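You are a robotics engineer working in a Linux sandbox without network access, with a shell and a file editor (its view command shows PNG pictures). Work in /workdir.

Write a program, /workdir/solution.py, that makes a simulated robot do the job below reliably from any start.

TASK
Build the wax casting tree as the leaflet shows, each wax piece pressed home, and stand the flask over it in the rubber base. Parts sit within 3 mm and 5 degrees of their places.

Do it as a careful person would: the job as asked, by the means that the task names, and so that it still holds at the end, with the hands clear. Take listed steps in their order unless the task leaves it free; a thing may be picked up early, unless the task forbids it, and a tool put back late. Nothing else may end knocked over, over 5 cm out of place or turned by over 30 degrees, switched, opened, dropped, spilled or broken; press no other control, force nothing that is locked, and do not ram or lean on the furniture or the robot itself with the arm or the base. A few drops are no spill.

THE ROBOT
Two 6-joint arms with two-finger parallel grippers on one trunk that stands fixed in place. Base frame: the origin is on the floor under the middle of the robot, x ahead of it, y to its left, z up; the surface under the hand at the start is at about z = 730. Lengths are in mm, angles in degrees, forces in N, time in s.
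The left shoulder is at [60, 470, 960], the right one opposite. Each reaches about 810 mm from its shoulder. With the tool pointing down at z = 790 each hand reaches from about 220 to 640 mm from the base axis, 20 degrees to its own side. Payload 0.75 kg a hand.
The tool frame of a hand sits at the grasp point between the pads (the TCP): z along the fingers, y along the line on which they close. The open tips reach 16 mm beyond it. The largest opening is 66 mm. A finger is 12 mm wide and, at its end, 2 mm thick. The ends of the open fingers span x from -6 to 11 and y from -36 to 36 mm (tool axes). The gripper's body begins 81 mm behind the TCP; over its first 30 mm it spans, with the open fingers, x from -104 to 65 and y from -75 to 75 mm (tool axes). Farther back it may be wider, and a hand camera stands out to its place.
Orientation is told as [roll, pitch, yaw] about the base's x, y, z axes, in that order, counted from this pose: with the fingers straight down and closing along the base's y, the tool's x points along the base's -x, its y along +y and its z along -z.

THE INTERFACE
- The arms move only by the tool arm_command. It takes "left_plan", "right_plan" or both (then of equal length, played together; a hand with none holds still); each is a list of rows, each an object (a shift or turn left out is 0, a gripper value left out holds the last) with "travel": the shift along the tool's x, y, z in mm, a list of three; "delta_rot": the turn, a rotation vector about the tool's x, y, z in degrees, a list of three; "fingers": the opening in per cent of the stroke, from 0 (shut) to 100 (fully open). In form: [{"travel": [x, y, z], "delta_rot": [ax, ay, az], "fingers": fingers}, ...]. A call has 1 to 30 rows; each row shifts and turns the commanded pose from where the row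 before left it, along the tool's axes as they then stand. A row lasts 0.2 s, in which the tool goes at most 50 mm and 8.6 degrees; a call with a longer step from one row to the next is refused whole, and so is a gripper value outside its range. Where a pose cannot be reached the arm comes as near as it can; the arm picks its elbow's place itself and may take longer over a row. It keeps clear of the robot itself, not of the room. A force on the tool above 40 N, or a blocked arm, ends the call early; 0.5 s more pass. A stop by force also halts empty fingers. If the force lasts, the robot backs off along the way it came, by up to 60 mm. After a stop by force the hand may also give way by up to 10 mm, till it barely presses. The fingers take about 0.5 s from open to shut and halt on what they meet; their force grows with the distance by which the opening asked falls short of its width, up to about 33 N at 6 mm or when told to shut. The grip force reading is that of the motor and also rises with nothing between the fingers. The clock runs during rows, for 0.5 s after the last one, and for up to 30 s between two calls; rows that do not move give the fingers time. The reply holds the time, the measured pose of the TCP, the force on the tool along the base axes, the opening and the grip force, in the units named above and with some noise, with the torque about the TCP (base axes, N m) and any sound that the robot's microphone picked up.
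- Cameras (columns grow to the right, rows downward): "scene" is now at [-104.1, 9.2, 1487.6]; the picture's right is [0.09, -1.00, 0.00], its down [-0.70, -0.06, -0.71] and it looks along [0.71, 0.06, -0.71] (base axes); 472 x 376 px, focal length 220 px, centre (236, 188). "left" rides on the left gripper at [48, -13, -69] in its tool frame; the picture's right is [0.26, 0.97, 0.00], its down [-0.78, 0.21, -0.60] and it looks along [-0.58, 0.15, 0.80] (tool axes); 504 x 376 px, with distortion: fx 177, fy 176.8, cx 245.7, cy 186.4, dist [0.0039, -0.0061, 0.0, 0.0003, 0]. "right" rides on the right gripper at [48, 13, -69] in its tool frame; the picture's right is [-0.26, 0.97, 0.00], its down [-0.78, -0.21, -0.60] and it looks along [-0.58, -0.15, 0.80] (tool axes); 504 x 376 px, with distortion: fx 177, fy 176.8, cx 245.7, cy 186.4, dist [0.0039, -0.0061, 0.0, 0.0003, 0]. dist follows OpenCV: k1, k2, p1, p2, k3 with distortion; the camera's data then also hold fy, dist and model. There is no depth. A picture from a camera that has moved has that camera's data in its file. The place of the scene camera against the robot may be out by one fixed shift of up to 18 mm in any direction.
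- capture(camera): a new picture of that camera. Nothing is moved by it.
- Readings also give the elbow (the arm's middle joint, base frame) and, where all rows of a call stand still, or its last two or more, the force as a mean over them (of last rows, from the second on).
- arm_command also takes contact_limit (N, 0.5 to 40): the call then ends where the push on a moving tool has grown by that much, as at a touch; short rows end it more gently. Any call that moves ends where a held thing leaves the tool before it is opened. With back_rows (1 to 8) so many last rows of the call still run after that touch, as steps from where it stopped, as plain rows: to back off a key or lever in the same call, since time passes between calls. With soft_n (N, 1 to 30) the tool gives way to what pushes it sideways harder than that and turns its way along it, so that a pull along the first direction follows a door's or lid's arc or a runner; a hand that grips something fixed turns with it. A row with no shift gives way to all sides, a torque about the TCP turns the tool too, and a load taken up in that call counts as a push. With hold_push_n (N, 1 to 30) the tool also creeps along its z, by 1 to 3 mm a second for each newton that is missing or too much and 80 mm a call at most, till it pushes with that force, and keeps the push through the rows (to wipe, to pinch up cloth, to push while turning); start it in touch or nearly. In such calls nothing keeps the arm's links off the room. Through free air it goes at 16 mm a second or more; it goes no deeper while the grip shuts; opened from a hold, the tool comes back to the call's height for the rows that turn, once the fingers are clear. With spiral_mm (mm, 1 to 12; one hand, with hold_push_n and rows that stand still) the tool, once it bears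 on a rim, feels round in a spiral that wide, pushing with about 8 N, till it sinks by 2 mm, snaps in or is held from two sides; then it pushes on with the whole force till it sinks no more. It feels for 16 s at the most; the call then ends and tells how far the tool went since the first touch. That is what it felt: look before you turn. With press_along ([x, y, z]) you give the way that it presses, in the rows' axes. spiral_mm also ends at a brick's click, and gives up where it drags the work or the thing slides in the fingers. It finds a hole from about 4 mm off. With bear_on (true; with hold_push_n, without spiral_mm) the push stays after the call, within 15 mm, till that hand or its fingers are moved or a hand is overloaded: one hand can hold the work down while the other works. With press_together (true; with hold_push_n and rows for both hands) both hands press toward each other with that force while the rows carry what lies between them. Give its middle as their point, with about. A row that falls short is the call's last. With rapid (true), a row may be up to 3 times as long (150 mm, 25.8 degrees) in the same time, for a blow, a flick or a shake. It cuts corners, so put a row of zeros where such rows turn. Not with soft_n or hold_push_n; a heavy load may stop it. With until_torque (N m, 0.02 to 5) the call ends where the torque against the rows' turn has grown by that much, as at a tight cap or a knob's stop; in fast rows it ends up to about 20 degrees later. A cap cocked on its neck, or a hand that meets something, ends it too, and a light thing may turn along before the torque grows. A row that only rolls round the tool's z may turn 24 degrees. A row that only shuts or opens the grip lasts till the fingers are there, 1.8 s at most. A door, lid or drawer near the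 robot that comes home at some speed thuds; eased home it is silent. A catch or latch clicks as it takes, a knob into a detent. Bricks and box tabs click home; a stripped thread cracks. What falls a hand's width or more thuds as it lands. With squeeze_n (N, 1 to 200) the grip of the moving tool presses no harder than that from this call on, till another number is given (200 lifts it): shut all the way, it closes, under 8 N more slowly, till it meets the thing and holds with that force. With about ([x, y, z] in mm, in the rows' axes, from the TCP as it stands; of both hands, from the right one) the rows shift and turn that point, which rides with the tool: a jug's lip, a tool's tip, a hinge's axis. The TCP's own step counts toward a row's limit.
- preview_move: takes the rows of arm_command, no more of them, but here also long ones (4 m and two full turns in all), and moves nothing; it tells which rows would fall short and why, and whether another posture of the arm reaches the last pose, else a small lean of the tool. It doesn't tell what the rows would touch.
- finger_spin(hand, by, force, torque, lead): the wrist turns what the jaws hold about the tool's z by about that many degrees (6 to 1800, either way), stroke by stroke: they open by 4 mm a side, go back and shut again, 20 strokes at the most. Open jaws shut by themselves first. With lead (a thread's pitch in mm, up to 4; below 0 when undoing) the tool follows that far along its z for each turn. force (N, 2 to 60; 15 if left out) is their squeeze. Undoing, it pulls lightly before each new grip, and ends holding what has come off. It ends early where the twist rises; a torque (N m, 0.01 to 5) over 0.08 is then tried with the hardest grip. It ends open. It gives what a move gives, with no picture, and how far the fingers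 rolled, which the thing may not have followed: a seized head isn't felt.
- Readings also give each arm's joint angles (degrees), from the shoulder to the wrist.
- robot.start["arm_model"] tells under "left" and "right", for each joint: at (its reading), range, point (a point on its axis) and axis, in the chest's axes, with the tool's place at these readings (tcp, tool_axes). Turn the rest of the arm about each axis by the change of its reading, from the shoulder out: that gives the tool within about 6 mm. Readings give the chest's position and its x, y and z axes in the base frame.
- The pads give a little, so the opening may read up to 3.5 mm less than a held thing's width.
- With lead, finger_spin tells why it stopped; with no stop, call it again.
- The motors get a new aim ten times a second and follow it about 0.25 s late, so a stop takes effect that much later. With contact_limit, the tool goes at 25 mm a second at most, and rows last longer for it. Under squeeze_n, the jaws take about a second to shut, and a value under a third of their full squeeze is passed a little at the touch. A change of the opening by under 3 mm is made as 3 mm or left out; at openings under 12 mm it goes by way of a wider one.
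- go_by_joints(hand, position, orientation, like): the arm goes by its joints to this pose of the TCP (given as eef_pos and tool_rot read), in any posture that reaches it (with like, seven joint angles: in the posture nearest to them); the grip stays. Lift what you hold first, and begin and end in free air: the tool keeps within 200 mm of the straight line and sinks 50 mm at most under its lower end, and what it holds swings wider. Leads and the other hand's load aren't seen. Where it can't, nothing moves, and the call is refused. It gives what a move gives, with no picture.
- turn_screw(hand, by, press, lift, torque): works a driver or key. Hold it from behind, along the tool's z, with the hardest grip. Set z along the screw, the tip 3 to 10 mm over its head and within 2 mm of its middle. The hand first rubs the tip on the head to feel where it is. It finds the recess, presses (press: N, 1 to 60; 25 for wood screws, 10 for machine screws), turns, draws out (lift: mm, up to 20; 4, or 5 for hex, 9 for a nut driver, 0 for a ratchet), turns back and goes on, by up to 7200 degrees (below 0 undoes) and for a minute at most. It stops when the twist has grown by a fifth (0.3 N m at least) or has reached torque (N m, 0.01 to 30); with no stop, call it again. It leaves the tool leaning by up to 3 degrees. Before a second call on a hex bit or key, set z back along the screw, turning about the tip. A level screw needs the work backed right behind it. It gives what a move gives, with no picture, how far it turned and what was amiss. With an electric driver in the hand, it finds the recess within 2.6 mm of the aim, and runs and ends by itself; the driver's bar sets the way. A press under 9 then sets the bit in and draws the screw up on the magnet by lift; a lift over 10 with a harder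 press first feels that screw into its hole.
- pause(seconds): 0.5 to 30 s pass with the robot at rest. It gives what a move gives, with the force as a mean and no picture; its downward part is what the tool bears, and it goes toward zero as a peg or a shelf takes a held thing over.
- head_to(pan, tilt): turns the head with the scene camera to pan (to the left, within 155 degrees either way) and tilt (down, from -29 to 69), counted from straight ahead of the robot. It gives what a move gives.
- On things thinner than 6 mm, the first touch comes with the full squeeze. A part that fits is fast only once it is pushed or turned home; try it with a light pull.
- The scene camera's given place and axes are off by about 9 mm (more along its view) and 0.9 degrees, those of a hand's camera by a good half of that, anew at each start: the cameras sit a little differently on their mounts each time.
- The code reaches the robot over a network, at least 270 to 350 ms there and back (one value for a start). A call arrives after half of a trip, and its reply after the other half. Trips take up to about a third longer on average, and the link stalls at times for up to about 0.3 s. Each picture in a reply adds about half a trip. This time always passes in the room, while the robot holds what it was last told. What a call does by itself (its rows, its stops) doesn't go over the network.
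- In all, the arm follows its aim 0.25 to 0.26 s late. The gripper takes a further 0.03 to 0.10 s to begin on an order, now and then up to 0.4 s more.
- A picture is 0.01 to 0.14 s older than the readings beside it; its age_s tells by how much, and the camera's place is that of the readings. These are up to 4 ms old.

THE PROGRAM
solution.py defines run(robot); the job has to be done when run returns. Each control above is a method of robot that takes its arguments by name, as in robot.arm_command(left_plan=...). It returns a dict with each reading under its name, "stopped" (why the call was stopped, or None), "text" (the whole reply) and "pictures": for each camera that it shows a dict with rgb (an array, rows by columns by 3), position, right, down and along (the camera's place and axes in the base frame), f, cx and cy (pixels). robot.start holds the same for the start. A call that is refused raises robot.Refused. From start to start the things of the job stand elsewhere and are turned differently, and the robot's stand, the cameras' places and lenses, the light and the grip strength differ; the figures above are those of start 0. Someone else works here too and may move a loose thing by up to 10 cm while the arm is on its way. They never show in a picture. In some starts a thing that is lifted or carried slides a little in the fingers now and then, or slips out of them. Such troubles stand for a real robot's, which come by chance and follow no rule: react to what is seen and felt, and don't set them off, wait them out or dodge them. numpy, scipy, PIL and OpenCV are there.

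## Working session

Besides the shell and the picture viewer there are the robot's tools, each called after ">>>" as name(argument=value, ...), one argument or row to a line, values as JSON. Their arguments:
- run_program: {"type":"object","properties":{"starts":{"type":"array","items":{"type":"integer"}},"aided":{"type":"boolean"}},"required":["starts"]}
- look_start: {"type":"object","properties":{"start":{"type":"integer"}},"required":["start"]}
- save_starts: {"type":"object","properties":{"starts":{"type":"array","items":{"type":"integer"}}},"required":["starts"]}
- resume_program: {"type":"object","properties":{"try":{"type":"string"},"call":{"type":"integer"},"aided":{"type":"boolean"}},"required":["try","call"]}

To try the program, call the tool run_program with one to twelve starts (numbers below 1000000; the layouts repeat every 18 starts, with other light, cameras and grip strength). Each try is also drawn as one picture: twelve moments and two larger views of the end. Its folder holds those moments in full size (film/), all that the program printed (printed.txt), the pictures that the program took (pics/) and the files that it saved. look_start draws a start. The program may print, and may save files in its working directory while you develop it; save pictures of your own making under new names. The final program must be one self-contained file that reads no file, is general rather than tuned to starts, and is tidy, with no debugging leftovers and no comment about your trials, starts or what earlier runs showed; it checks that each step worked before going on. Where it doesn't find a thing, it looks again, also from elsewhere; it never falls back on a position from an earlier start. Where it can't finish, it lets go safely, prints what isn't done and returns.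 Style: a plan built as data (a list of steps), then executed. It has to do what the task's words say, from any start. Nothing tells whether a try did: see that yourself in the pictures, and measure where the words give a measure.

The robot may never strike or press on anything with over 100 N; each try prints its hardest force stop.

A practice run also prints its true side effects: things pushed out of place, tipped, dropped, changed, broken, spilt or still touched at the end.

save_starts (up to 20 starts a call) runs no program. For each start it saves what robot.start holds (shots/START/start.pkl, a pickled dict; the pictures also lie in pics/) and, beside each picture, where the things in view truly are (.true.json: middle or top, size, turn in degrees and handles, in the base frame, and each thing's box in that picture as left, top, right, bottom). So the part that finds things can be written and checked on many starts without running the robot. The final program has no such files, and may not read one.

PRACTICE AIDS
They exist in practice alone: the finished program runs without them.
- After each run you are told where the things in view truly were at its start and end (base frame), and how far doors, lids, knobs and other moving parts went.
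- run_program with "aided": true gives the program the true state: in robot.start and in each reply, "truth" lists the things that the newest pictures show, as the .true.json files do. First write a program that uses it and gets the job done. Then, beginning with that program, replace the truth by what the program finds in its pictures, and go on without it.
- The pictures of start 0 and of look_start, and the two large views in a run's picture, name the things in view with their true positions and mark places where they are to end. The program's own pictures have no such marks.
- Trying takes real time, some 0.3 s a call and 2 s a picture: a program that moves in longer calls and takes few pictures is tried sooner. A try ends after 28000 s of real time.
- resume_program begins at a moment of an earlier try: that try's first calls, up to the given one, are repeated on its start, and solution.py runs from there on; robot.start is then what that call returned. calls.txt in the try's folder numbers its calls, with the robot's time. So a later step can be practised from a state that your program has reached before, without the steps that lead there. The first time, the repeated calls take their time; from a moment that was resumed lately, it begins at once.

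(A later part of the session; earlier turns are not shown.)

```bash
cd /workdir && ls runs/043_start142 | head -50 && grep -n "" runs/043_start142/trace.txt | tail -120 | cut -c1-260
```

```text
calls.txt
dev.pkl
film
film.png
pics
printed.txt
rgb_0.npz
rgb_1.npz
rgb_2.npz
rgb_3.npz
rgb_4.npz
rgb_5.npz
rgb_6.npz
solution.py
st_120.pkl
st_13.pkl
st_152.pkl
st_184.pkl
st_217.pkl
st_252.pkl
st_285.pkl
st_314.pkl
st_343.pkl
st_35.pkl
st_382.pkl
st_417.pkl
st_439.pkl
st_478.pkl
st_72.pkl
trace.txt
216:[470 1101s]   TROUBLE the right arm was stopped
217:[470 1101s]   dip (0.5 -2.6|165.1|-4) (0.2 -2.3|138.7|-1) 0.6° (-1.7 -11.1|122.1|-0) 1.2° (1.1 -0.7|97.5|1) 0.7° (3.0 19.0|88.6|7) 1.8° (13.3 24.1|84.4|35) 4.7°
218:[473 1117s]   TROUBLE the right arm finds no free way
219:[473 1117s]  set_down flask to [  60. -250.]
220:[473 1117s]   TROUBLE the right arm finds no free way
221:[473 1117s]   TROUBLE the flask cannot be put down
222:[473 1117s]  set_down flask to [  40. -270.]
223:[473 1117s]   TROUBLE the right arm finds no free way
224:[473 1117s]   TROUBLE the flask cannot be put down
225:[478 1142s] === step 9 stand the flask in the base cpu 179
226:[478 1142s] STASH
227:[478 1142s] PICK right flask at [-0.5 21.4 98.9] tilt 20 askew 0 to [0. 0. 8.]    cpu 179
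228:[480 1147s]   TROUBLE the flask is not where it was
229:[480 1147s]   confirm flask sup 0.06/145 moved [0. 0. 0. 0. 0. 0.]
230:[484 1160s]  inspect flask [ 104. -132.   70.] False [ 109.  -139.    -0.     0.    -0.  -146.9] world [ 578.8 -220.7  809.5] sup 0.07/201
231:[488 1174s]  inspect flask [ 41. -93.  70.] False [ 109.  -139.    -0.     0.    -0.  -146.9] world [ 578.7 -220.7  809.5] sup 0.07/201
232:[492 1185s]  inspect flask [ 107. -192.   70.] False [ 109.  -199.    -0.     0.    -0.  -164.7] world [ 578.5 -280.7  809.7] sup 0.04/225
233:[498 1208s]  inspect flask [ 23. 135.  70.] False [ 109.  -199.    -0.    -0.     0.  -164.7] world [ 578.5 -280.7  809.6] sup 0.04/225
234:[502 1222s]  inspect flask [ 146. -177.   70.] False [ 121.  -181.    -0.     0.     0.  -166.6] world [ 590.6 -262.7  809.6] sup 0.06/229
235:[506 1238s]  inspect flask [-70.  30.  70.] False [ 121.  -181.     0.     0.    -0.  -166.6] world [ 590.6 -262.8  809.5] sup 0.06/229
236:[510 1250s]  inspect flask [-7. 54. 70.] False [ 121.  -181.     0.     0.    -0.  -166.6] world [ 590.6 -262.8  809.4] sup 0.06/229
237:[514 1266s]  inspect flask [-100.  309.   70.] False [ 121.  -181.    -0.     0.     0.  -166.6] world [ 590.6 -262.9  809.4] sup 0.06/229
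238:[519 1282s]  inspect flask [ 104. -132.   70.] False [ 103.  -157.     0.     0.     0.  -177.9] world [ 572.7 -238.8  809.4] sup 0.09/185
239:[523 1296s]  inspect flask [  74. -135.   70.] False [  88.  -151.    -0.     0.    -0.  -147.9] world [ 557.7 -232.8  809.4] sup 0.06/209
240:[527 1305s]  inspect flask [ 155. -210.   70.] False [ 130.  -199.    -0.     0.    -0.  -155.1] world [ 599.5 -281.   809.5] sup 0.06/220
241:[531 1319s]  inspect flask [  44. -105.   70.] False [ 130.  -199.    -0.    -0.     0.  -155.1] world [ 599.6 -281.   809.4] sup 0.06/220
242:[535 1330s]  inspect flask [ 83. 309.  70.] False [ 130.  -199.    -0.     0.     0.  -155.1] world [ 599.6 -280.9  809.4] sup 0.06/220
243:[539 1343s]  inspect flask [ -4. 177.  70.] False [ 130.  -199.    -0.     0.     0.  -155.1] world [ 599.6 -281.   809.4] sup 0.06/220
244:[543 1355s]  inspect flask [-52. -27.  70.] False [ 130.  -199.    -0.    -0.     0.  -155.1] world [ 599.6 -281.   809.4] sup 0.06/220
245:[547 1366s]  inspect flask [-19.  93.  70.] False [ 130.  -199.    -0.    -0.     0.  -155.1] world [ 599.6 -281.   809.4] sup 0.06/220
246:[551 1377s]  inspect flask [-169.  252.   70.] False [ 130.  -199.    -0.     0.     0.  -155.1] world [ 599.6 -281.1  809.4] sup 0.06/220
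247:[551 1377s]   TROUBLE the flask is nowhere to be seen
248:[556 1391s]  inspect flask [ 104. -132.   70.] False [  97.  -148.     0.     0.     0.  -165.4] world [ 566.9 -229.9  809.3] sup 0.06/186
249:[560 1404s]  inspect flask [14. 75. 70.] False [  97.  -148.     0.     0.    -0.  -165.4] world [ 566.9 -230.   809.2] sup 0.06/186
250:[564 1414s]  inspect flask [ 125. -186.   70.] False [ 109.  -184.     0.     0.    -0.  -147.7] world [ 578.7 -266.   809.3] sup 0.10/212
251:[568 1426s]  inspect flask [ -64. -144.   70.] False [ 109.  -184.    -0.    -0.     0.  -147.7] world [ 578.7 -266.   809.3] sup 0.10/212
252:[572 1440s]  inspect flask [-10.  -9.  70.] False [ 109.  -184.    -0.    -0.     0.  -147.7] world [ 578.7 -266.   809.2] sup 0.10/212
253:[576 1452s]  inspect flask [  71. -126.   70.] False [ 109.  -184.    -0.    -0.     0.  -147.7] world [ 578.7 -266.   809.3] sup 0.10/212
254:[580 1465s]  inspect flask [-154.  318.   70.] False [ 109.  -184.    -0.    -0.     0.  -147.7] world [ 578.7 -266.   809.2] sup 0.10/212
255:[587 1495s]  inspect flask [-85.  39.  70.] False [ 109.  -184.    -0.    -0.     0.  -147.7] world [ 578.7 -266.1  809.2] sup 0.10/212
256:[592 1511s]  inspect flask [ 101. -132.   70.] False [  97.  -154.     0.     0.    -0.  -172.5] world [ 566.8 -236.   809.2] sup 0.07/191
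257:[596 1523s]  inspect flask [-58. -72.  70.] False [  97.  -154.    -0.    -0.    -0.  -172.5] world [ 566.8 -236.   809.1] sup 0.07/191
258:[600 1534s]  inspect flask [  86. -171.   70.] False [  85.  -169.     0.     0.    -0.  -168.8] world [ 554.8 -251.   809.2] sup 0.05/167
259:[604 1545s]  inspect flask [ -82. -144.   70.] False [  85.  -169.     0.    -0.    -0.  -168.8] world [ 554.8 -251.   809.2] sup 0.05/167
260:[608 1556s]  inspect flask [ -76. -126.   70.] False [ -71.  -124.    -0.     0.    -0.  -156.3] world [ 399.  -205.2  809.2] sup 0.04/166
261:[612 1570s]  inspect flask [-70.  99.  70.] False [ -71.  -124.    -0.    -0.     0.  -156.3] world [ 399.  -205.2  809.2] sup 0.04/166
262:[616 1585s]  inspect flask [-169.  147.   70.] False [ -71.  -124.    -0.     0.     0.  -156.3] world [ 399.1 -205.2  809.2] sup 0.04/166
263:[620 1597s]  inspect flask [-223.   -3.   61.] False [ -71.  -124.    -0.    -0.    -0.  -156.3] world [ 399.1 -205.2  809.1] sup 0.04/166
264:[624 1607s]  inspect flask [-73. 132.  70.] False [ -71.  -124.    -0.    -0.    -0.  -156.3] world [ 399.1 -205.2  809.1] sup 0.04/166
265:[624 1607s]   TROUBLE the flask is nowhere to be seen
266:[629 1623s]  inspect flask [ 101. -132.   70.] False [ 100.  -157.    -0.     0.    -0.  -175.5] world [ 570.  -239.1  809. ] sup 0.10/198
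267:[633 1636s]  inspect flask [ 5. 75. 70.] False [ -11.    83.     0.     0.    -0.  -134.9] world [460.2   1.4 808.5] sup 0.02/153
268:[637 1650s]  inspect flask [  86. -174.   70.] False [  88.  -187.     0.     0.    -0.  -161.7] world [ 557.8 -269.1  809.1] sup 0.07/219
269:[641 1662s]  inspect flask [-97.  78.  70.] False [  88.  -187.    -0.    -0.    -0.  -161.7] world [ 557.9 -269.1  809.1] sup 0.07/219
270:[645 1672s]  inspect flask [ -79. -156.   70.] False [-104.  -151.     0.     0.    -0.  -143.7] world [ 366.1 -232.1  809.2] sup 0.03/133
271:[649 1687s]  inspect flask [-31.  78.  70.] False [-104.  -151.     0.     0.     0.  -143.7] world [ 366.1 -232.1  809.2] sup 0.03/133
272:[653 1700s]  inspect flask [-136.  267.   70.] False [-104.  -151.     0.     0.     0.  -143.7] world [ 366.1 -232.1  809.2] sup 0.03/133
273:[657 1713s]  inspect flask [-31. 303.  70.] False [-104.  -151.     0.     0.    -0.  -143.7] world [ 366.1 -232.1  809.2] sup 0.03/133
274:[661 1723s]  inspect flask [-172.  204.   70.] False [-104.  -151.     0.     0.    -0.  -143.7] world [ 366.1 -232.1  809.2] sup 0.03/133
275:[666 1741s]  inspect flask [ 104. -132.   70.] False [ 118.  -136.     0.     0.    -0.  -169.2] world [ 588.2 -218.3  809. ] sup 0.10/205
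276:[670 1754s]  inspect flask [ 2. 72. 70.] False [ 118.  -136.     0.     0.    -0.  -169.2] world [ 588.2 -218.3  808.9] sup 0.10/205
277:[674 1766s]  inspect flask [ 137. -183.   70.] False [ 127.  -193.    -0.     0.     0.  -178.8] world [ 596.9 -275.3  809.1] sup 0.09/196
278:[678 1781s]  inspect flask [-28.  21.  70.] False [ 127.  -193.    -0.    -0.     0.  -178.8] world [ 596.9 -275.3  809.1] sup 0.09/196
279:[682 1794s]  inspect flask [ 155. -192.   70.] False [ 130.  -190.     0.     0.     0.  -172.3] world [ 600.  -272.3  809. ] sup 0.02/242
280:[686 1807s]  inspect flask [-25. -12.  70.] False [ 130.  -190.    -0.    -0.     0.  -172.3] world [ 599.9 -272.3  809.1] sup 0.02/242
281:[690 1822s]  inspect flask [-64. -21.  70.] False [ 130.  -190.    -0.     0.    -0.  -172.3] world [ 600.  -272.3  809.1] sup 0.02/242
282:[694 1835s]  inspect flask [-13.  69.  70.] False [ 130.  -190.    -0.     0.    -0.  -172.3] world [ 599.9 -272.3  809. ] sup 0.02/242
283:[698 1846s]  inspect flask [-97. 141.  70.] False [ 130.  -190.    -0.     0.    -0.  -172.3] world [ 600.  -272.3  809. ] sup 0.02/242
284:[698 1846s]   TROUBLE the flask is nowhere to be seen
285:[703 1863s]  inspect flask [ 104. -132.   70.] False [ 100.  -157.    -0.     0.    -0.  -177.4] world [ 570.1 -239.2  809. ] sup 0.08/193
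286:[707 1874s]  inspect flask [ 122. -165.   70.] False [ 109.  -166.     0.     0.    -0.  -149.9] world [ 579.1 -248.2  809. ] sup 0.09/159
287:[711 1886s]  inspect flask [ 104. -180.   70.] False [ 109.  -190.    -0.     0.    -0.  -150.4] world [ 579.  -272.2  809. ] sup 0.09/182
288:[715 1897s]  inspect flask [-100.   69.   70.] False [ 109.  -190.     0.     0.     0.  -150.4] world [ 579.  -272.2  809. ] sup 0.09/182
289:[719 1910s]  inspect flask [ -94. -111.   70.] False [ 109.  -190.     0.     0.     0.  -150.4] world [ 579.  -272.2  809. ] sup 0.09/182
290:[723 1923s]  inspect flask [-16.  -3.  70.] False [ 109.  -190.     0.     0.     0.  -150.4] world [ 579.  -272.2  809. ] sup 0.09/182
291:[727 1936s]  inspect flask [-94. -18.  70.] False [ 109.  -190.     0.     0.     0.  -150.4] world [ 579.  -272.2  809. ] sup 0.09/182
292:[731 1949s]  inspect flask [  2. 312.  70.] False [ 109.  -190.     0.     0.     0.  -150.4] world [ 579.  -272.2  808.9] sup 0.09/182
293:[735 1960s]  inspect flask [-67.  69.  70.] False [ 109.  -190.     0.     0.     0.  -150.4] world [ 579.  -272.2  808.9] sup 0.09/182
294:[740 1977s]  inspect flask [ 104. -132.   70.] False [  85.  -154.     0.     0.    -0.  -148.6] world [ 555.2 -236.1  808.9] sup 0.06/186
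295:[744 1988s]  inspect flask [ 125. -186.   70.] False [ 109.  -184.     0.     0.     0.  -175.3] world [ 579.1 -266.2  808.9] sup 0.07/222
296:[748 1998s]  inspect flask [  86. -174.   70.] False [ 103.  -181.     0.     0.     0.  -177.6] world [ 573.1 -263.2  808.9] sup 0.10/238
297:[752 2013s]  inspect flask [-67. 312.  70.] False [ 103.  -181.     0.    -0.     0.  -177.6] world [ 573.1 -263.2  808.9] sup 0.10/238
298:[756 2024s]  inspect flask [ -16. -183.   70.] False [ 103.  -181.     0.    -0.     0.  -177.6] world [ 573.1 -263.2  808.9] sup 0.10/238
299:[760 2035s]  inspect flask [-40. 117.  70.] False [ 103.  -181.     0.    -0.     0.  -177.6] world [ 573.1 -263.2  808.9] sup 0.10/238
300:[767 2064s]  inspect flask [-4. 75. 70.] False [ 103.  -181.     0.     0.     0.  -177.6] world [ 573.1 -263.2  808.9] sup 0.10/238
301:[771 2075s]  inspect flask [-217.  300.   61.] False [ 103.  -181.     0.     0.     0.  -177.6] world [ 573.1 -263.3  808.9] sup 0.10/238
302:[771 2075s]   TROUBLE the flask is nowhere to be seen
303:[776 2091s]  inspect flask [ 104. -132.   70.] False [ 100.  -151.     0.     0.    -0.  -168.4] world [ 570.2 -233.3  808.8] sup 0.05/201
304:[780 2103s]  inspect flask [ 140. -171.   70.] False [ 121.  -184.     0.     0.    -0.  -169.7] world [ 591.1 -266.4  808.9] sup 0.09/213
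305:[784 2115s]  inspect flask [ 134. -192.   70.] False [ 124.  -190.     0.     0.    -0.  -176.8] world [ 594.  -272.4  808.9] sup 0.08/189
306:[788 2129s]  inspect flask [-91. 129.  70.] False [ 124.  -190.    -0.    -0.    -0.  -176.8] world [ 594.  -272.4  808.9] sup 0.08/189
307:[792 2140s]  inspect flask [38. 66. 70.] False [ 124.  -190.    -0.    -0.     0.  -176.8] world [ 594.  -272.4  808.9] sup 0.08/189
308:[796 2153s]  inspect flask [-103. -312.   70.] False [ 124.  -190.    -0.    -0.    -0.  -176.8] world [ 594.  -272.4  808.9] sup 0.08/189
309:[802 2173s]  inspect flask [ 35. 243.  70.] False [ 124.  -190.    -0.    -0.     0.  -176.8] world [ 594.  -272.4  808.9] sup 0.08/189
310:[810 2208s]  inspect flask [ 101. -132.   70.] False [ 100.  -157.    -0.     0.    -0.  -177.2] world [ 570.2 -239.3  808.8] sup 0.08/215
311:[814 2222s]  inspect flask [  38. -123.   70.] False [ 100.  -157.    -0.    -0.    -0.  -177.2] world [ 570.2 -239.3  808.8] sup 0.08/215
312:[818 2230s]  inspect flask [  86. -153.   70.] False [  88.  -151.    -0.     0.    -0.  -148.3] world [ 558.2 -233.2  808.8] sup 0.08/206
313:[822 2242s]  inspect flask [-103. -159.   70.] False [-113.  -151.     0.     0.    -0.  -143.3] world [ 357.2 -232.1  809. ] sup 0.05/134
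314:[826 2254s]  inspect flask [-70.  24.  70.] False [-113.  -151.     0.     0.     0.  -143.3] world [ 357.2 -232.1  809. ] sup 0.05/134
315:[830 2268s]  inspect flask [ 14. 150.  70.] False [-113.  -151.     0.     0.     0.  -143.3] world [ 357.2 -232.1  809. ] sup 0.05/134
316:[836 2286s]  inspect flask [-19.  60.  70.] False [-113.  -151.     0.     0.     0.  -143.3] world [ 357.2 -232.1  809. ] sup 0.05/134
317:[840 2297s]  inspect flask [-70. 120.  70.] False [-113.  -151.     0.     0.    -0.  -143.3] world [ 357.2 -232.2  809. ] sup 0.05/134
318:[840 2297s]   TROUBLE the flask is nowhere to be seen
319:[845 2314s]  inspect flask [ 101. -132.   70.] False [ 100. -157.    0.    0.    0. -176.] world [ 570.2 -239.3  808.8] sup 0.07/193
320:[849 2327s]  inspect flask [  29. -180.   70.] False [ 100. -157.   -0.   -0.    0. -176.] world [ 570.2 -239.4  808.8] sup 0.07/193
321:[853 2336s]  inspect flask [ 110. -207.   70.] False [ 109.  -208.    -0.     0.     0.  -177.2] world [ 578.9 -290.4  808.9] sup 0.04/231
322:[857 2347s]  inspect flask [ -88. -150.   70.] False [ 109.  -208.     0.    -0.    -0.  -177.2] world [ 578.9 -290.4  808.9] sup 0.04/231
323:[861 2357s]  inspect flask [ -28. -210.   70.] False [ 109.  -208.     0.    -0.     0.  -177.2] world [ 578.9 -290.4  808.9] sup 0.04/231
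324:[865 2370s]  inspect flask [-16. 159.  70.] False [ 109.  -208.     0.    -0.    -0.  -177.2] world [ 578.9 -290.4  808.9] sup 0.04/231
325:[869 2382s]  inspect flask [  44. -108.   70.] False [ 109.  -208.     0.    -0.     0.  -177.2] world [ 578.9 -290.4  808.9] sup 0.04/231
326:[875 2401s]  inspect flask [-109.  312.   70.] False [ 109.  -208.     0.    -0.     0.  -177.2] world [ 578.9 -290.4  808.8] sup 0.04/231
327:[880 2414s]  inspect flask [ 101. -132.   70.] False [  85.  -157.    -0.     0.     0.  -151.3] world [ 555.2 -239.3  808.7] sup 0.08/186
328:[884 2425s]  inspect flask [ -1. -69.  70.] False [  85.  -157.     0.    -0.    -0.  -151.3] world [ 555.2 -239.3  808.7] sup 0.08/186
329:[888 2435s]  inspect flask [ 149. -189.   70.] False [ 130.  -190.     0.     0.     0.  -172.1] world [ 600.  -272.5  808.8] sup 0.02/221
330:[892 2447s]  inspect flask [-118. -270.   70.] False [ 130.  -190.     0.     0.     0.  -172.1] world [ 600.  -272.5  808.8] sup 0.02/221
331:[896 2458s]  inspect flask [ 122. -198.   70.] False [ 109.  -211.     0.     0.    -0.   179.1] world [ 578.9 -293.4  808.8] sup 0.07/212
332:[900 2472s]  inspect flask [-16.   6.  70.] False [ 109.  -211.    -0.     0.    -0.   179.1] world [ 578.9 -293.4  808.8] sup 0.07/212
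333:[904 2485s]  inspect flask [-106.  156.   70.] False [ 109.  -211.    -0.    -0.     0.   179.1] world [ 578.9 -293.4  808.8] sup 0.07/212
334:[908 2498s]  inspect flask [-16.  63.  70.] False [ 109.  -211.    -0.    -0.    -0.   179.1] world [ 578.9 -293.4  808.8] sup 0.07/212
335:[910 2504s]   TROUBLE the flask is nowhere to be seen
```

```bash
cd /workdir && cat src/j_handle* src/k_job*
```

```text
# ------------------------------------------------------------------------------------ handling

SLIDES = box(range(-7, 8), range(-7, 8), range(-42, 43, 3))
SLIDE_POSES = np.array([shift(x, 0, z) @ spin(angle, EY) for x, z, angle in SLIDES])
# The flask's way into the rim: height over its seat, tilt and sideways shift of its foot.
FLASK_WAY = np.array([(145, 0, 0), (120, 0, 0), (95, 0, 0), (70, 0, 0), (48, 0, 0),
                      (34, 5, -3), (22, 5, -4.5), (9.5, 5, -4.5), (8, 5, 7), (5, 0, 4)])


def settle(arm, goal, point, tolerance):
    """Nudges a point of the hand to where it would be with the tool at the goal."""
    for _ in range(5):
        now = carry(arm.tool.world(), point)
        error = carry(goal, point) - now
        if arm.force[2] > 12:
            raise Trouble(f"the {arm.name} hand has come down on something")
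        if np.linalg.norm(error) < tolerance:
            return
        arm.nudge(now, error, np.ones(3))


def confirm(world, arm, body):
    """Makes sure that a thing stands where it is believed to be, or nearly."""
    view = arm.view()
    if not world.fit(view, arm, [body]) and body.samples:
        body.loosen(spread((3, 3, 1), (4, 4, 8)), shift(*body.shape.middle))
        if not world.fit(view, arm, [body]):
            raise Lost(body)


def reach_for(world, arm, body, grip):
    """Brings the open fingers down round a thing, checking on the way that it is still there.

    The other arm is parked first if it is close, or if the thing is a part of the tree, which is about to be turned.
    """
    goal = lambda rise: raised(body.world() @ grip.take, rise)
    far = arm.angles_for(np.array([goal(rise) for rise in (70, 55, 40, HOVER)]))
    room = Room(world, arm, grip.opening, alone=True)
    above = next((q for q in far if room.at(q) > 10), arm.exact(goal(HOVER)))
    apart = Room(world, arm, grip.opening, spare=world.things + world.fixtures)
    if body.placed or min(apart.at(q, 50) for q in (above, arm.exact(goal(0)))) < 45:
        park(world, world.other(arm), priority=True)
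    travel(world, arm, above, grip.opening)
    last, pinch = 2 * grip.low, carry(inverse(grip.hold), grip.frame[:3, 3])
    if body.name in LOOSE:
        confirm(world, arm, body)
    else:
        world.fit(arm.view(), arm)
    try:
        for rise, step in ((18, 10), (last, 4)):
            arm.slide(goal(rise), step)
            confirm(world, arm, body)
        settle(arm, goal(last), pinch, 1.0)
    except Trouble:
        withdraw(arm, grip.opening)
        raise
    if grip.low:
        arm.press(goal(-1), carry(goal(0), pinch), 2)


def shut_on(arm, body, grip):
    arm.grip(0, rest=5)
    if abs(arm.gap - grip.width) > 1.5 + 0.1 * grip.width:
        withdraw(arm, grip.opening)
        raise Lost(body)


def withdraw(arm, gap, rise=HOVER + 10):
    arm.grip(gap, rest=4)
    arm.slide(raised(arm.tool.world(), rise), 6)


def pick(world, move):
    arm, body, grip = move.arm, move.body, move.grip
    reach_for(world, arm, body, grip)
    shut_on(arm, body, grip)
    body.T = body.T @ spin(grip.askew)
    body.attach(arm.tool)
    arm.move, arm.weight = move, FLASK_WEIGHT * (body is world.flask)
    turning = 6 if grip.aligns[2] < 5 else 0.6 if body.name in RACKS else 2
    body.loosen(spread((0.7, 2, 0.5), (3, 2, turning)), grip.frame)
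    body.pin(inverse(grip.hold), spread((50, 0.25, 50), grip.aligns), grip.frame)
    arm.slide(shift(z=HOVER) @ arm.tool.world(), 4)
    check_hold(arm)
    study(world, arm, [arm])


def study(world, arm, eyes, slack=1.0):
    """Finds anew how the thing sits in the fingers, allowing for ever larger slides."""
    body, grip, views = arm.held, arm.move.grip.frame, [(eye, eye.view()) for eye in eyes]
    for sweep, mm, degrees in ((False, 1.2 * slack, 4 * slack), (True, 1.2, 4), (False, 5, 15)):
        if sweep and body is not world.flask:
            slides = grip @ SLIDE_POSES @ inverse(grip)
            scores = sum(view.scan(body, [body], world.scene(eye), body.world() @ slides) for eye, view in views)
            body.T = body.T @ slides[np.argmax(scores - 0.0005 * np.abs(SLIDES).sum(1))]
        body.loosen(spread((mm, 0.2, mm), (0.4, degrees, 0.1 if body.name in RACKS else degrees / 3)), grip)
        found, clear = False, True
        for eye, view in views:
            found |= world.fit(view, eye, [body])
            clear &= body.samples < 40 or body.support > body.least + 0.1 and body.footing > 0.45
        if found and clear:
            return
    if not found and body is not world.flask:
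        raise Lost(body)


def post_observer(world, arm, seat):
    """Takes the free hand's camera to where it sees best how the held thing leans between the fingers."""
    mouth, size = carry(seat.world(), seat.depth * EZ), arm.held.shape.radius
    across = arm.tool.world()[:3, 1]

    def doubt(eyes):
        rays = (eyes - mouth)[:, None] / 130
        square = (rays ** 2).sum(-1, keepdims=True)
        sureness = (np.eye(3) - rays * rays.transpose(0, 2, 1) / square) / square + np.outer(across, across)
        return np.sqrt(np.diagonal(np.linalg.inv(sureness + 0.02 * np.eye(3)), axis1=1, axis2=2) @ [1, 1, 0.5]) / 2

    heights, ignored = ([1, 60, 120], world.things) if arm.held is world.flask else ([1, 10, 22], [arm.held])
    points = mouth + np.vstack([np.outer(heights, EZ), np.c_[circle(3.5, 4)[1:], np.full(4, heights[1] / 2)]])
    return watch(world, world.other(arm), points, (50 + 1.5 * size, 330), doubt, ignored=ignored)


def lower(world, move, eyes):
    """Feels a peg down to the mouth of its seat; tells whether it got there in line."""
    arm, seat = move.arm, move.seat
    arm.slide(move.goal(seat.depth + 9), 4, relax=False)
    study(world, arm, eyes, 0.3)
    for _ in range(14):
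        error = carry(seat.world(), seat.depth * EZ) - arm.held.position
        height, aside = -error[2], np.hypot(*error[:2])
        if height < 0.2:
            return aside < 2
        error[2] = np.clip(-1 - height, -2.5, 0) if aside < 0.7 + 0.2 * height else np.clip(2 - height, -2, 1)
        arm.nudge(arm.held.position, error, np.array([1, 1, 0.7]))
        check_hold(arm)
        if height > 2:
            arm.trim()
    return height < 1.5


def hook_in(world, move, eyes):
    """Lowers the flask over the tree, tilts its far edge into the rim, draws it against that and rights it.

    The arm's bias is learnt on the long way down; a second try starts just above the rim.
    """
    arm, seat = move.arm, move.seat
    way, start = unit((arm.held.middle - arm.tool.position) * [1, 1, 0]), move.miss()[1]
    for height, tilt, aside in FLASK_WAY[FLASK_WAY[:, 0] < max(start - 10, 23)]:
        foot = carry(seat.world(), height * EZ)
        tip = shift(*foot + aside * way - move.bias) @ spin(tilt, np.cross(EZ, way)) @ shift(*-foot)
        arm.slide(tip @ move.goal(height), 4 if height > 40 else 2, relax=False)
        check_hold(arm)
        if height > seat.depth and start > 50:
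            study(world, arm, eyes, 0.3)
            move.bias += 0.6 * (arm.held.position - carry(seat.world(), height * EZ) - aside * way)
    return True


def snapped(world):
    return any("snap" in sound for sound in world.sounds)


def enter(move):
    """Wiggles the thing down into its seat with a light push."""
    for force, sway in ((4, 2.5), (4, 3.5), (5, 4)):
        move.arm.press(move.goal(move.miss()[1] - 2), move.body.position, force, sway)
        check_hold(move.arm)
        aside, height = move.miss()
        if height < 2.5 or aside > move.seat.play + 0.5:
            return


def press_home(world, move):
    """Presses ever harder, as long as the thing stays in line, until it snaps."""
    for force in range(8, 25, 4):
        aside, height = move.miss()
        if snapped(world) or aside > 4.5 or height < -3.5:
            return
        move.arm.press(move.goal(height - 0.7), move.body.position, force)
        check_hold(move.arm)


def sink(world, move, eyes):
    """Works a thing home from the mouth of its seat, looking after each push; tells whether it got there."""
    world.sounds, down = [], False
    for push in range(4):
        if down:
            press_home(world, move)
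        else:
            enter(move)
        move.arm.slacken()
        world.base.loosen(spread((0.3, 0.3, 0), (0, 0, 0.7)))
        if snapped(world):
            return True
        study(world, move.arm, eyes)
        aside, height = move.miss()
        if aside > move.seat.play or not -3 < height < move.seat.depth - 3:
            return False
        if height < 2 and not move.seat.snaps:
            return True
        down = move.seat.snaps and (height < 2.5 or push > 0)
    return False


def back_off(move):
    """Lifts the held thing if it is in its seat or just over it."""
    aside, height = move.miss()
    if aside < 15 and height < move.seat.rise - 15:
        arm, rise = move.arm, move.seat.rise
        arm.slide(move.goal(rise) if arm.weight else shift(z=rise - height) @ arm.tool.world(), 4)


def insert(world, move):
    """Takes the held thing to its seat and presses it home."""
    arm, body, seat = move.arm, move.body, move.seat
    approach = hook_in if body is world.flask else lower
    back_off(move)
    travel(world, arm, arm.exact(move.goal(seat.rise)))
    eyes = [world.other(arm), arm] if post_observer(world, arm, seat) else [arm]
    for attempt in range(3):
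        study(world, arm, eyes)
        if headroom(world, arm, body, arm.gap, move.goal(0)) < attempt - 1.5:
            raise Trouble(f"the {body.name} sits askew in the fingers")
        if approach(world, move, eyes) and sink(world, move, eyes):
            return
        arm.slide(shift(z=seat.depth + 14 - move.miss()[1]) @ arm.tool.world(), 4)
    raise Trouble(f"the {body.name} does not go in")


def let_go(arm, parent):
    if arm.weight:
        arm.weight = 0
        arm.slacken()
    arm.held.attach(parent)
    arm.move = None


def release(world, move):
    """Lets go of a thing in its seat, and looks whether it stays there."""
    arm, body, seat = move.arm, move.body, move.seat
    let_go(arm, seat.parent)
    turn_ = wrap(heading(inverse(seat.T) @ body.T), 90 if body in (world.red, world.green) else 360)
    body.reset(seat.parent, seat.T @ spin(turn_), spread(0.2 if seat.snaps else 0.7, (0.5, 0.5, 1)))
    seat.filled = body.placed = seat.snaps
    withdraw(arm, arm.gap + 10)
    confirm(world, arm, body)
    if np.abs(move.miss()).max() > 2.5:
        raise Trouble(f"the {body.name} is not in its seat")
    seat.filled, body.placed = True, seat.parent is not world.board


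def set_down(world, move):
    """Leaves the held thing on the bare board; how it has come to rest is still to be seen."""
    arm, body = move.arm, move.body
    travel(world, arm, arm.exact(move.goal(move.seat.rise)))
    arm.slide(move.goal(0), 3)
    let_go(arm, world.board)
    withdraw(arm, arm.gap + 10)
    forget(world, body)


def forget(world, body):
    """Takes the hands clear of a thing whose place is in doubt, and strikes it off the known things."""
    with contextlib.suppress(Trouble):
        clear_hands(world)
    world.things = [thing for thing in world.things if thing is not body]


def deliver(world, move):
    if move.seat.depth:
        insert(world, move)
        release(world, move)
    else:
        set_down(world, move)


def put_away(world, arm, places=(stands, clearings)):
    """Frees a hand: what it holds goes into a hole of the board if it can, or else onto the bare board."""
    for seats in places:
        with contextlib.suppress(Trouble):
            if arm.held:
                back_off(arm.move)
                move = plan_stow(world, arm, seats(world, arm.held))
                if move:
                    arm.move = move
                    deliver(world, move)
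    if arm.held:
        raise Trouble(f"the {arm.held.name} cannot be put down")


def swing(world, arm, angle):
    """Takes a hand that grips the tree round the base's axis, and looks how far the tree has followed."""
    base, start = world.base, arm.tool.world()
    arm.follow([arm.exact(T @ start) for T in arc(world, angle, 3 + int(abs(angle) / 2))[1:]], relax=False)
    base.T = base.T @ spin(0.8 * heading(arm.tool.world() @ inverse(start)))
    base.loosen(spread((0.5, 0.5, 0), (0, 0, 4)))
    world.board.loosen(spread((1, 1, 0), (0, 0, 0.3)))
    world.fit(arm.view(), arm)


def turn_tree(world, handle, angle, tolerance):
    """Turns the tree with its base, by its topmost part, until it stands at an angle to the board."""
    missing = lambda: angle - heading(inverse(world.board.world()) @ world.red.world())
    for _ in range(4):
        if abs(missing()) < tolerance and world.base.T[2, 3] < 1.5:
            return
        arm, grip, rest = plan_turn(world, handle, missing())
        reach_for(world, arm, handle, grip)
        shut_on(arm, handle, grip)
        with contextlib.suppress(Trouble):
            for _ in range(3):
                if abs(missing() - rest) > tolerance / 2 or world.base.T[2, 3] > 1.5:
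                    swing(world, arm, missing() - rest)
        arm.slacken()
        withdraw(arm, grip.opening)
        world.base.loosen(spread((0.3, 0.3, 0), (0, 0, 1.5)))
        world.fit(arm.view(), arm)
    if abs(missing()) > 2 * tolerance:
        raise Trouble("the tree does not turn")


# ----------------------------------------------------------------------------------------- job

def write_off(world, body):
    """Forgets the place of a thing that was moved or has slipped; what is left in the fingers is set down."""
    for arm in world.arms:
        if arm.held is body and arm.gap > 1.2:
            put_away(world, arm, [clearings])
        elif arm.held is body:
            let_go(arm, world.board)
            world.things.remove(body)
    forget(world, body)


def find_missing(world):
    for body in itertools.chain(*reversed(world.stock.values())):
        if not body.placed and (body not in world.things or body.name in LOOSE and body.misses >= 2):
            find(world, body)


def fill(world, name, seats):
    """Fills each of the seats with a thing of the given kind.

    After a setback the step is tried again; after two in a row the thing is gripped or sought anew.
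    """
    move, setbacks = None, 0
    for _ in range(9 + 3 * len(seats)):
        if all(seat.filled for seat in seats):
            return
        try:
            if not (move and move.arm.held):
                find_missing(world)
                move = plan_step(world, name, seats)
                pick(world, move)
            deliver(world, move.arm.move)
            setbacks = 0
        except Trouble as trouble:
            setbacks += 1
            if setbacks > 6:
                raise
            print(f"Trying again: {trouble}.")
            if isinstance(trouble, Lost) and not trouble.body.placed:
                write_off(world, trouble.body)
            elif setbacks % 2 == 0 and move and move.arm.held:
                put_away(world, move.arm)
            elif setbacks % 2 == 0 and move and not move.body.placed:
                write_off(world, move.body)
    raise Trouble("too many setbacks")


def take_stance(world):
    world.builder, angle = plan_stance(world)
    turn_tree(world, world.red, angle, 5)


def free_hands(world):
    """Puts down what the hands hold, if need be where it is, and takes them clear."""
    for arm in world.arms:
        with contextlib.suppress(Trouble):
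            if arm.held:
                put_away(world, arm)
        with contextlib.suppress(Trouble):
            if arm.held:
                let_go(arm, world.board)
                withdraw(arm, arm.gap + 10)
    with contextlib.suppress(Trouble):
        clear_hands(world)


def make_plan(world):
    """The leaflet's steps, as (what, action, arguments)."""
    trunk = lambda parent, top: [Seat(parent, shift(z=top - PEG), SQUARE)]
    cups = lambda parent, places, top: [Seat(parent, shift(x, y, top - PEG), FLAT) for x, y in places]
    any_way = spins(*range(0, 360, 15))
    rim = [Seat(world.base, shift(z=BASE_FLOOR), any_way, BASE_RIM - BASE_FLOOR, rise=165, play=5, snaps=False)]
    return [
        ("find the board", find_board, ()),
        ("find the tiers and the flask", find_missing, ()),
        ("press the red tier into the base", fill, ("red", trunk(world.base, BOSS_TOP))),
        ("bring the cups within reach", take_stance, ()),
        ("press the rings into the red cups", fill, ("ring", cups(world.red, RED_CUPS, RED_CUP_TOP))),
        ("press the green tier into the red one", fill, ("green", trunk(world.red, RED_TOP))),
        ("press the leaves into the green cups", fill, ("leaf", cups(world.green, GREEN_CUPS, GREEN_CUP_TOP))),
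        ("press the fan into the top", fill, ("fan", cups(world.green, [(0, 0)], GREEN_TOP))),
        ("leave the tree square to the board", turn_tree, (world.stock["fan"][0], 0, 2.5)),
        ("stand the flask in the base", fill, ("flask", rim)),
        ("take the hands clear", clear_hands, ()),
    ]


def carry_out(world, action, arguments):
    """Does a step, if need be a second time from free hands; tells whether it is done."""
    for verdict in ("Starting the step anew", "Giving up"):
        try:
            action(world, *arguments)
            return True
        except (Trouble, ValueError) as trouble:
            print(f"{verdict}: {trouble}.")
            free_hands(world)
    return False


def run(robot):
    world = World(robot)
    plan = make_plan(world)
    for number, (what, action, arguments) in enumerate(plan):
        if not carry_out(world, action, arguments):
            print("Not done: " + "; ".join(step[0] for step in plan[number:]) + ".")
            return
        print(f"Done: {what}.")
```

```bash
cd /workdir && sed -n 185,232p runs/043_start142/trace.txt | cut -c1-300; echo; sed -n 436,482p runs/043_start142/calls.txt | cut -c1-220; ls runs/043_start142/film; cat t125.py
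```

```text
[393 903s]   observer True [-118.  -34.   41.] own [-16.  88.  91.]
[395 903s]   study 11 sup 0.85/65 f0.94 at [ 0.4 -0.  31.6 -2.2 -0.8 -0.2] sd [0.19 0.13 0.12] slip [ 0.3 -0.1  0.6  0.8 -0.1  0.3]
[398 908s]   study 11 sup 0.84/63 f0.97 at [ 0.8  1.2 15.6  0.5 -0.2  0.2] sd [0.17 0.12 0.1 ] slip [ 0.4 -0.2  0.7  0.8  0.1  0.4]
[406 922s]   lower True (-0.5 -0.8|12.2|2) (-0.6 -1.1|9.5|2) (0.5 -1.1|10.4|0) (0.8 -1.0|11.4|-0) (0.4 -0.8|11.2|-1) (0.1 -0.1|11.1|2) (-0.1 -0.2|9.2|2) (-0.2 -0.3|8.0|3)
[408 929s]   enter None 4~: (-0.8 -0.5|6.6|0) 4~: (2.5 -0.8|1.7|9) []
[411 931s]   study 11 sup 0.88/47 f0.89 at [-0.1 -0.3  2.1  2.7  0.5  0.4] sd [0.2  0.17 0.12] slip [ 0.8 -0.1  0.5  0.7  3.2  0.4]
[413 936s]   push 8: (-0.5 0.0|1.3|4) 12: (0.8 -0.2|0.2|14) ['snap']
[417 943s]   confirm fan sup 0.91/137 moved [-0.1  0.2 -0.2 -0.4 -0.2  1. ]
[417 943s]  released fan at [-0.1  0.1 -0.1 -0.4 -0.2  0.5] sup 0.91/137 base [ 0.9 -0.3 -0.2  0.1  0.1 22.7]
[417 943s] STASH
[417 943s] === step 8 leave the tree square to the board cpu 124
[417 943s] STASH
[423 964s]   confirm fan sup 0.76/133 moved [ 0.   0.  -0.1  0.1 -0.1  0.3]
[425 968s]   confirm fan sup 0.69/120 moved [-0.1  0.  -0.  -0.   0.1 -0.4]
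[429 975s]  shut: off [-0.   0.3  0.4  0.1 -0.  -0.9] gap 3.6 F [-7. -4. -0.]
[439 995s] === step 9 stand the flask in the base cpu 130
[439 995s] STASH
[439 995s] PICK right flask at [ -11.3 -284.8   -0.1] tilt 20 askew 0 to [0. 0. 8.]    cpu 130
[441 1000s]   confirm flask sup 0.55/155 moved [-0.6  0.2 -0.  -0.  -0.   0.1]
[443 1004s]   confirm flask sup 0.50/196 moved [-0.1 -0.1  0.   0.  -0.   0. ]
[445 1008s]   confirm flask sup 0.46/241 moved [ 0.2  0.  -0.   0.  -0.  -0. ]
[446 1011s]  shut: off [-0.4 -0.1  0.5  0.1 -0.2  0.1] gap 1.6 F [-1. -1. -0.]
[448 1014s]   study 111 sup 0.38/217 f1.00 at [275.2  66.2  18.4   0.5   0.7 -66.7] sd [0.65 0.31 0.35] slip [-0.3  0.2 -0.5 -0.4  0.2  1.8]
[448 1014s]  held: gap 1.6 slip [-0.3  0.2 -0.5 -0.4  0.2  1.8] F [ 2.  1. -3.]
[451 1037s]   observer True [-234.  -47.  141.] own [ -19. -105.  357.]
[453 1037s]   study 01 sup 0.46/223 f1.00 at [  1.3   2.2 165.1   1.1   1.2   0.5] sd [0.37 0.33 0.53] slip [-1.1  0.1 -0.4 -0.2  0.3  2.6]
[456 1043s]   study 010110 sup 0.12/171 f1.00 at [ -9.9  -9.  132.5  -6.3   5.6  -3. ] sd [0.62 0.81 0.31] slip [-3.8  0.5 -7.9  0.1 -8.6 -0.1]
[459 1052s]   study 000010 sup 0.19/186 f1.00 at [ 14.   15.3 126.2   2.1  -0.8  -1.2] sd [1.06 1.57 0.62] slip [-9.1  0.4 -4.3  0.3 -7.1 -1.2]
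[462 1063s]   study 0101111 sup 0.35/220 f1.00 at [ 9.2 21.3 91.5 -2.2 -1.1  1.9] sd [0.26 0.31 0.24] slip [-0.4  0.8 -0.2 -0.5 -0.2  0. ]
[465 1075s]   study 101 sup 0.44/211 f1.00 at [-6.7  0.1 88.4  2.8 -0.1  1.1] sd [0.25 0.29 0.24] slip [-0.3  0.4 -0.4 -0.7  0.9  1.8]
[468 1083s]   study 000100101 sup 0.35/230 f1.00 at [-13.6   4.5  87.9   4.9   2.4  -0.2] sd [0.26 0.28 0.26] slip [-1.8  0.4  2.7 -1.4  4.   2.6]
[470 1101s]   TROUBLE the right arm was stopped
[470 1101s]   dip (0.5 -2.6|165.1|-4) (0.2 -2.3|138.7|-1) 0.6° (-1.7 -11.1|122.1|-0) 1.2° (1.1 -0.7|97.5|1) 0.7° (3.0 19.0|88.6|7) 1.8° (13.3 24.1|84.4|35) 4.7°
[473 1117s]   TROUBLE the right arm finds no free way
[473 1117s]  set_down flask to [  60. -250.]
[473 1117s]   TROUBLE the right arm finds no free way
[473 1117s]   TROUBLE the flask cannot be put down
[473 1117s]  set_down flask to [  40. -270.]
[473 1117s]   TROUBLE the right arm finds no free way
[473 1117s]   TROUBLE the flask cannot be put down
[478 1142s] === step 9 stand the flask in the base cpu 179
[478 1142s] STASH
[478 1142s] PICK right flask at [-0.5 21.4 98.9] tilt 20 askew 0 to [0. 0. 8.]    cpu 179
[480 1147s]   TROUBLE the flask is not where it was
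[480 1147s]   confirm flask sup 0.06/145 moved [0. 0. 0. 0. 0. 0.]
[484 1160s]  inspect flask [ 104. -132.   70.] False [ 109.  -139.    -0.     0.    -0.  -146.9] world [ 578.8 -220.7  809.5] sup 0.07/201
[488 1174s]  inspect flask [ 41. -93.  70.] False [ 109.  -139.    -0.     0.    -0.  -146.9] world [ 578.7 -220.7  809.5] sup 0.07/201
[492 1185s]  inspect flask [ 107. -192.   70.] False [ 109.  -199.    -0.     0.    -0.  -164.7] world [ 578.5 -280.7  809.7] sup 0.04/225

436 990.3 s arm_command
437 992.1 s arm_command
438 995.2 s arm_command
439 995.5 s capture
440 1000.3 s arm_command
441 1000.6 s capture
442 1004.1 s arm_command
443 1004.4 s capture
444 1008.0 s arm_command
445 1008.3 s capture
446 1011.1 s arm_command
447 1014.4 s arm_command
448 1014.7 s capture
449 1023.4 s arm_command
450 1032.7 s arm_command
451 1037.3 s arm_command
452 1037.6 s capture
453 1038.1 s capture
454 1042.8 s arm_command
455 1043.1 s capture
456 1043.6 s capture
457 1052.5 s arm_command
458 1052.8 s capture
459 1053.3 s capture
460 1062.8 s arm_command
461 1063.2 s capture
462 1063.6 s capture
463 1074.7 s arm_command
464 1075.0 s capture
465 1075.4 s capture
466 1082.6 s arm_command
467 1082.9 s capture
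468 1083.4 s capture
469 1098.6 s arm_command
470 1100.6 s arm_command
471 1108.4 s arm_command
472 1115.2 s arm_command
473 1117.1 s arm_command
474 1128.9 s arm_command
475 1130.7 s arm_command
476 1133.7 s arm_command
477 1140.7 s arm_command
478 1142.1 s arm_command
479 1147.1 s arm_command
480 1147.4 s capture
481 1153.7 s arm_command
482 1154.0 s capture
00_0s.png
01_74s.png
02_177s.png
03_278s.png
04_542s.png
05_839s.png
06_1154s.png
07_1504s.png
08_1857s.png
09_2075s.png
10_2201s.png
11_2515s.png
from env import *
D=dev('041_start111')
for i in range(414,440):
    n,k,r=D['log'][i]
    if 'right_eef_pos' in r: print(i,n,{a:(len(b),[x['fingers'] for x in b if 'fingers' in x]) for a,b in k.items() if 'plan' in a},r['right_eef_pos'],r['right_tool_rot'],'gap',r['right_finger_gap'],'gf',r['right_grasp_force'],'F',r['right_force'],r['stopped'],r.get('heard'))
    else: print(i,n,k)
ims=[D['log'][i][2]['pictures']['right']['rgb'] for i in range(410,438) if D['log'][i][0]=='capture' and D['log'][i][1]['camera']=='right']
print(len(ims))
save('a',grid(ims[2:8],3))
```

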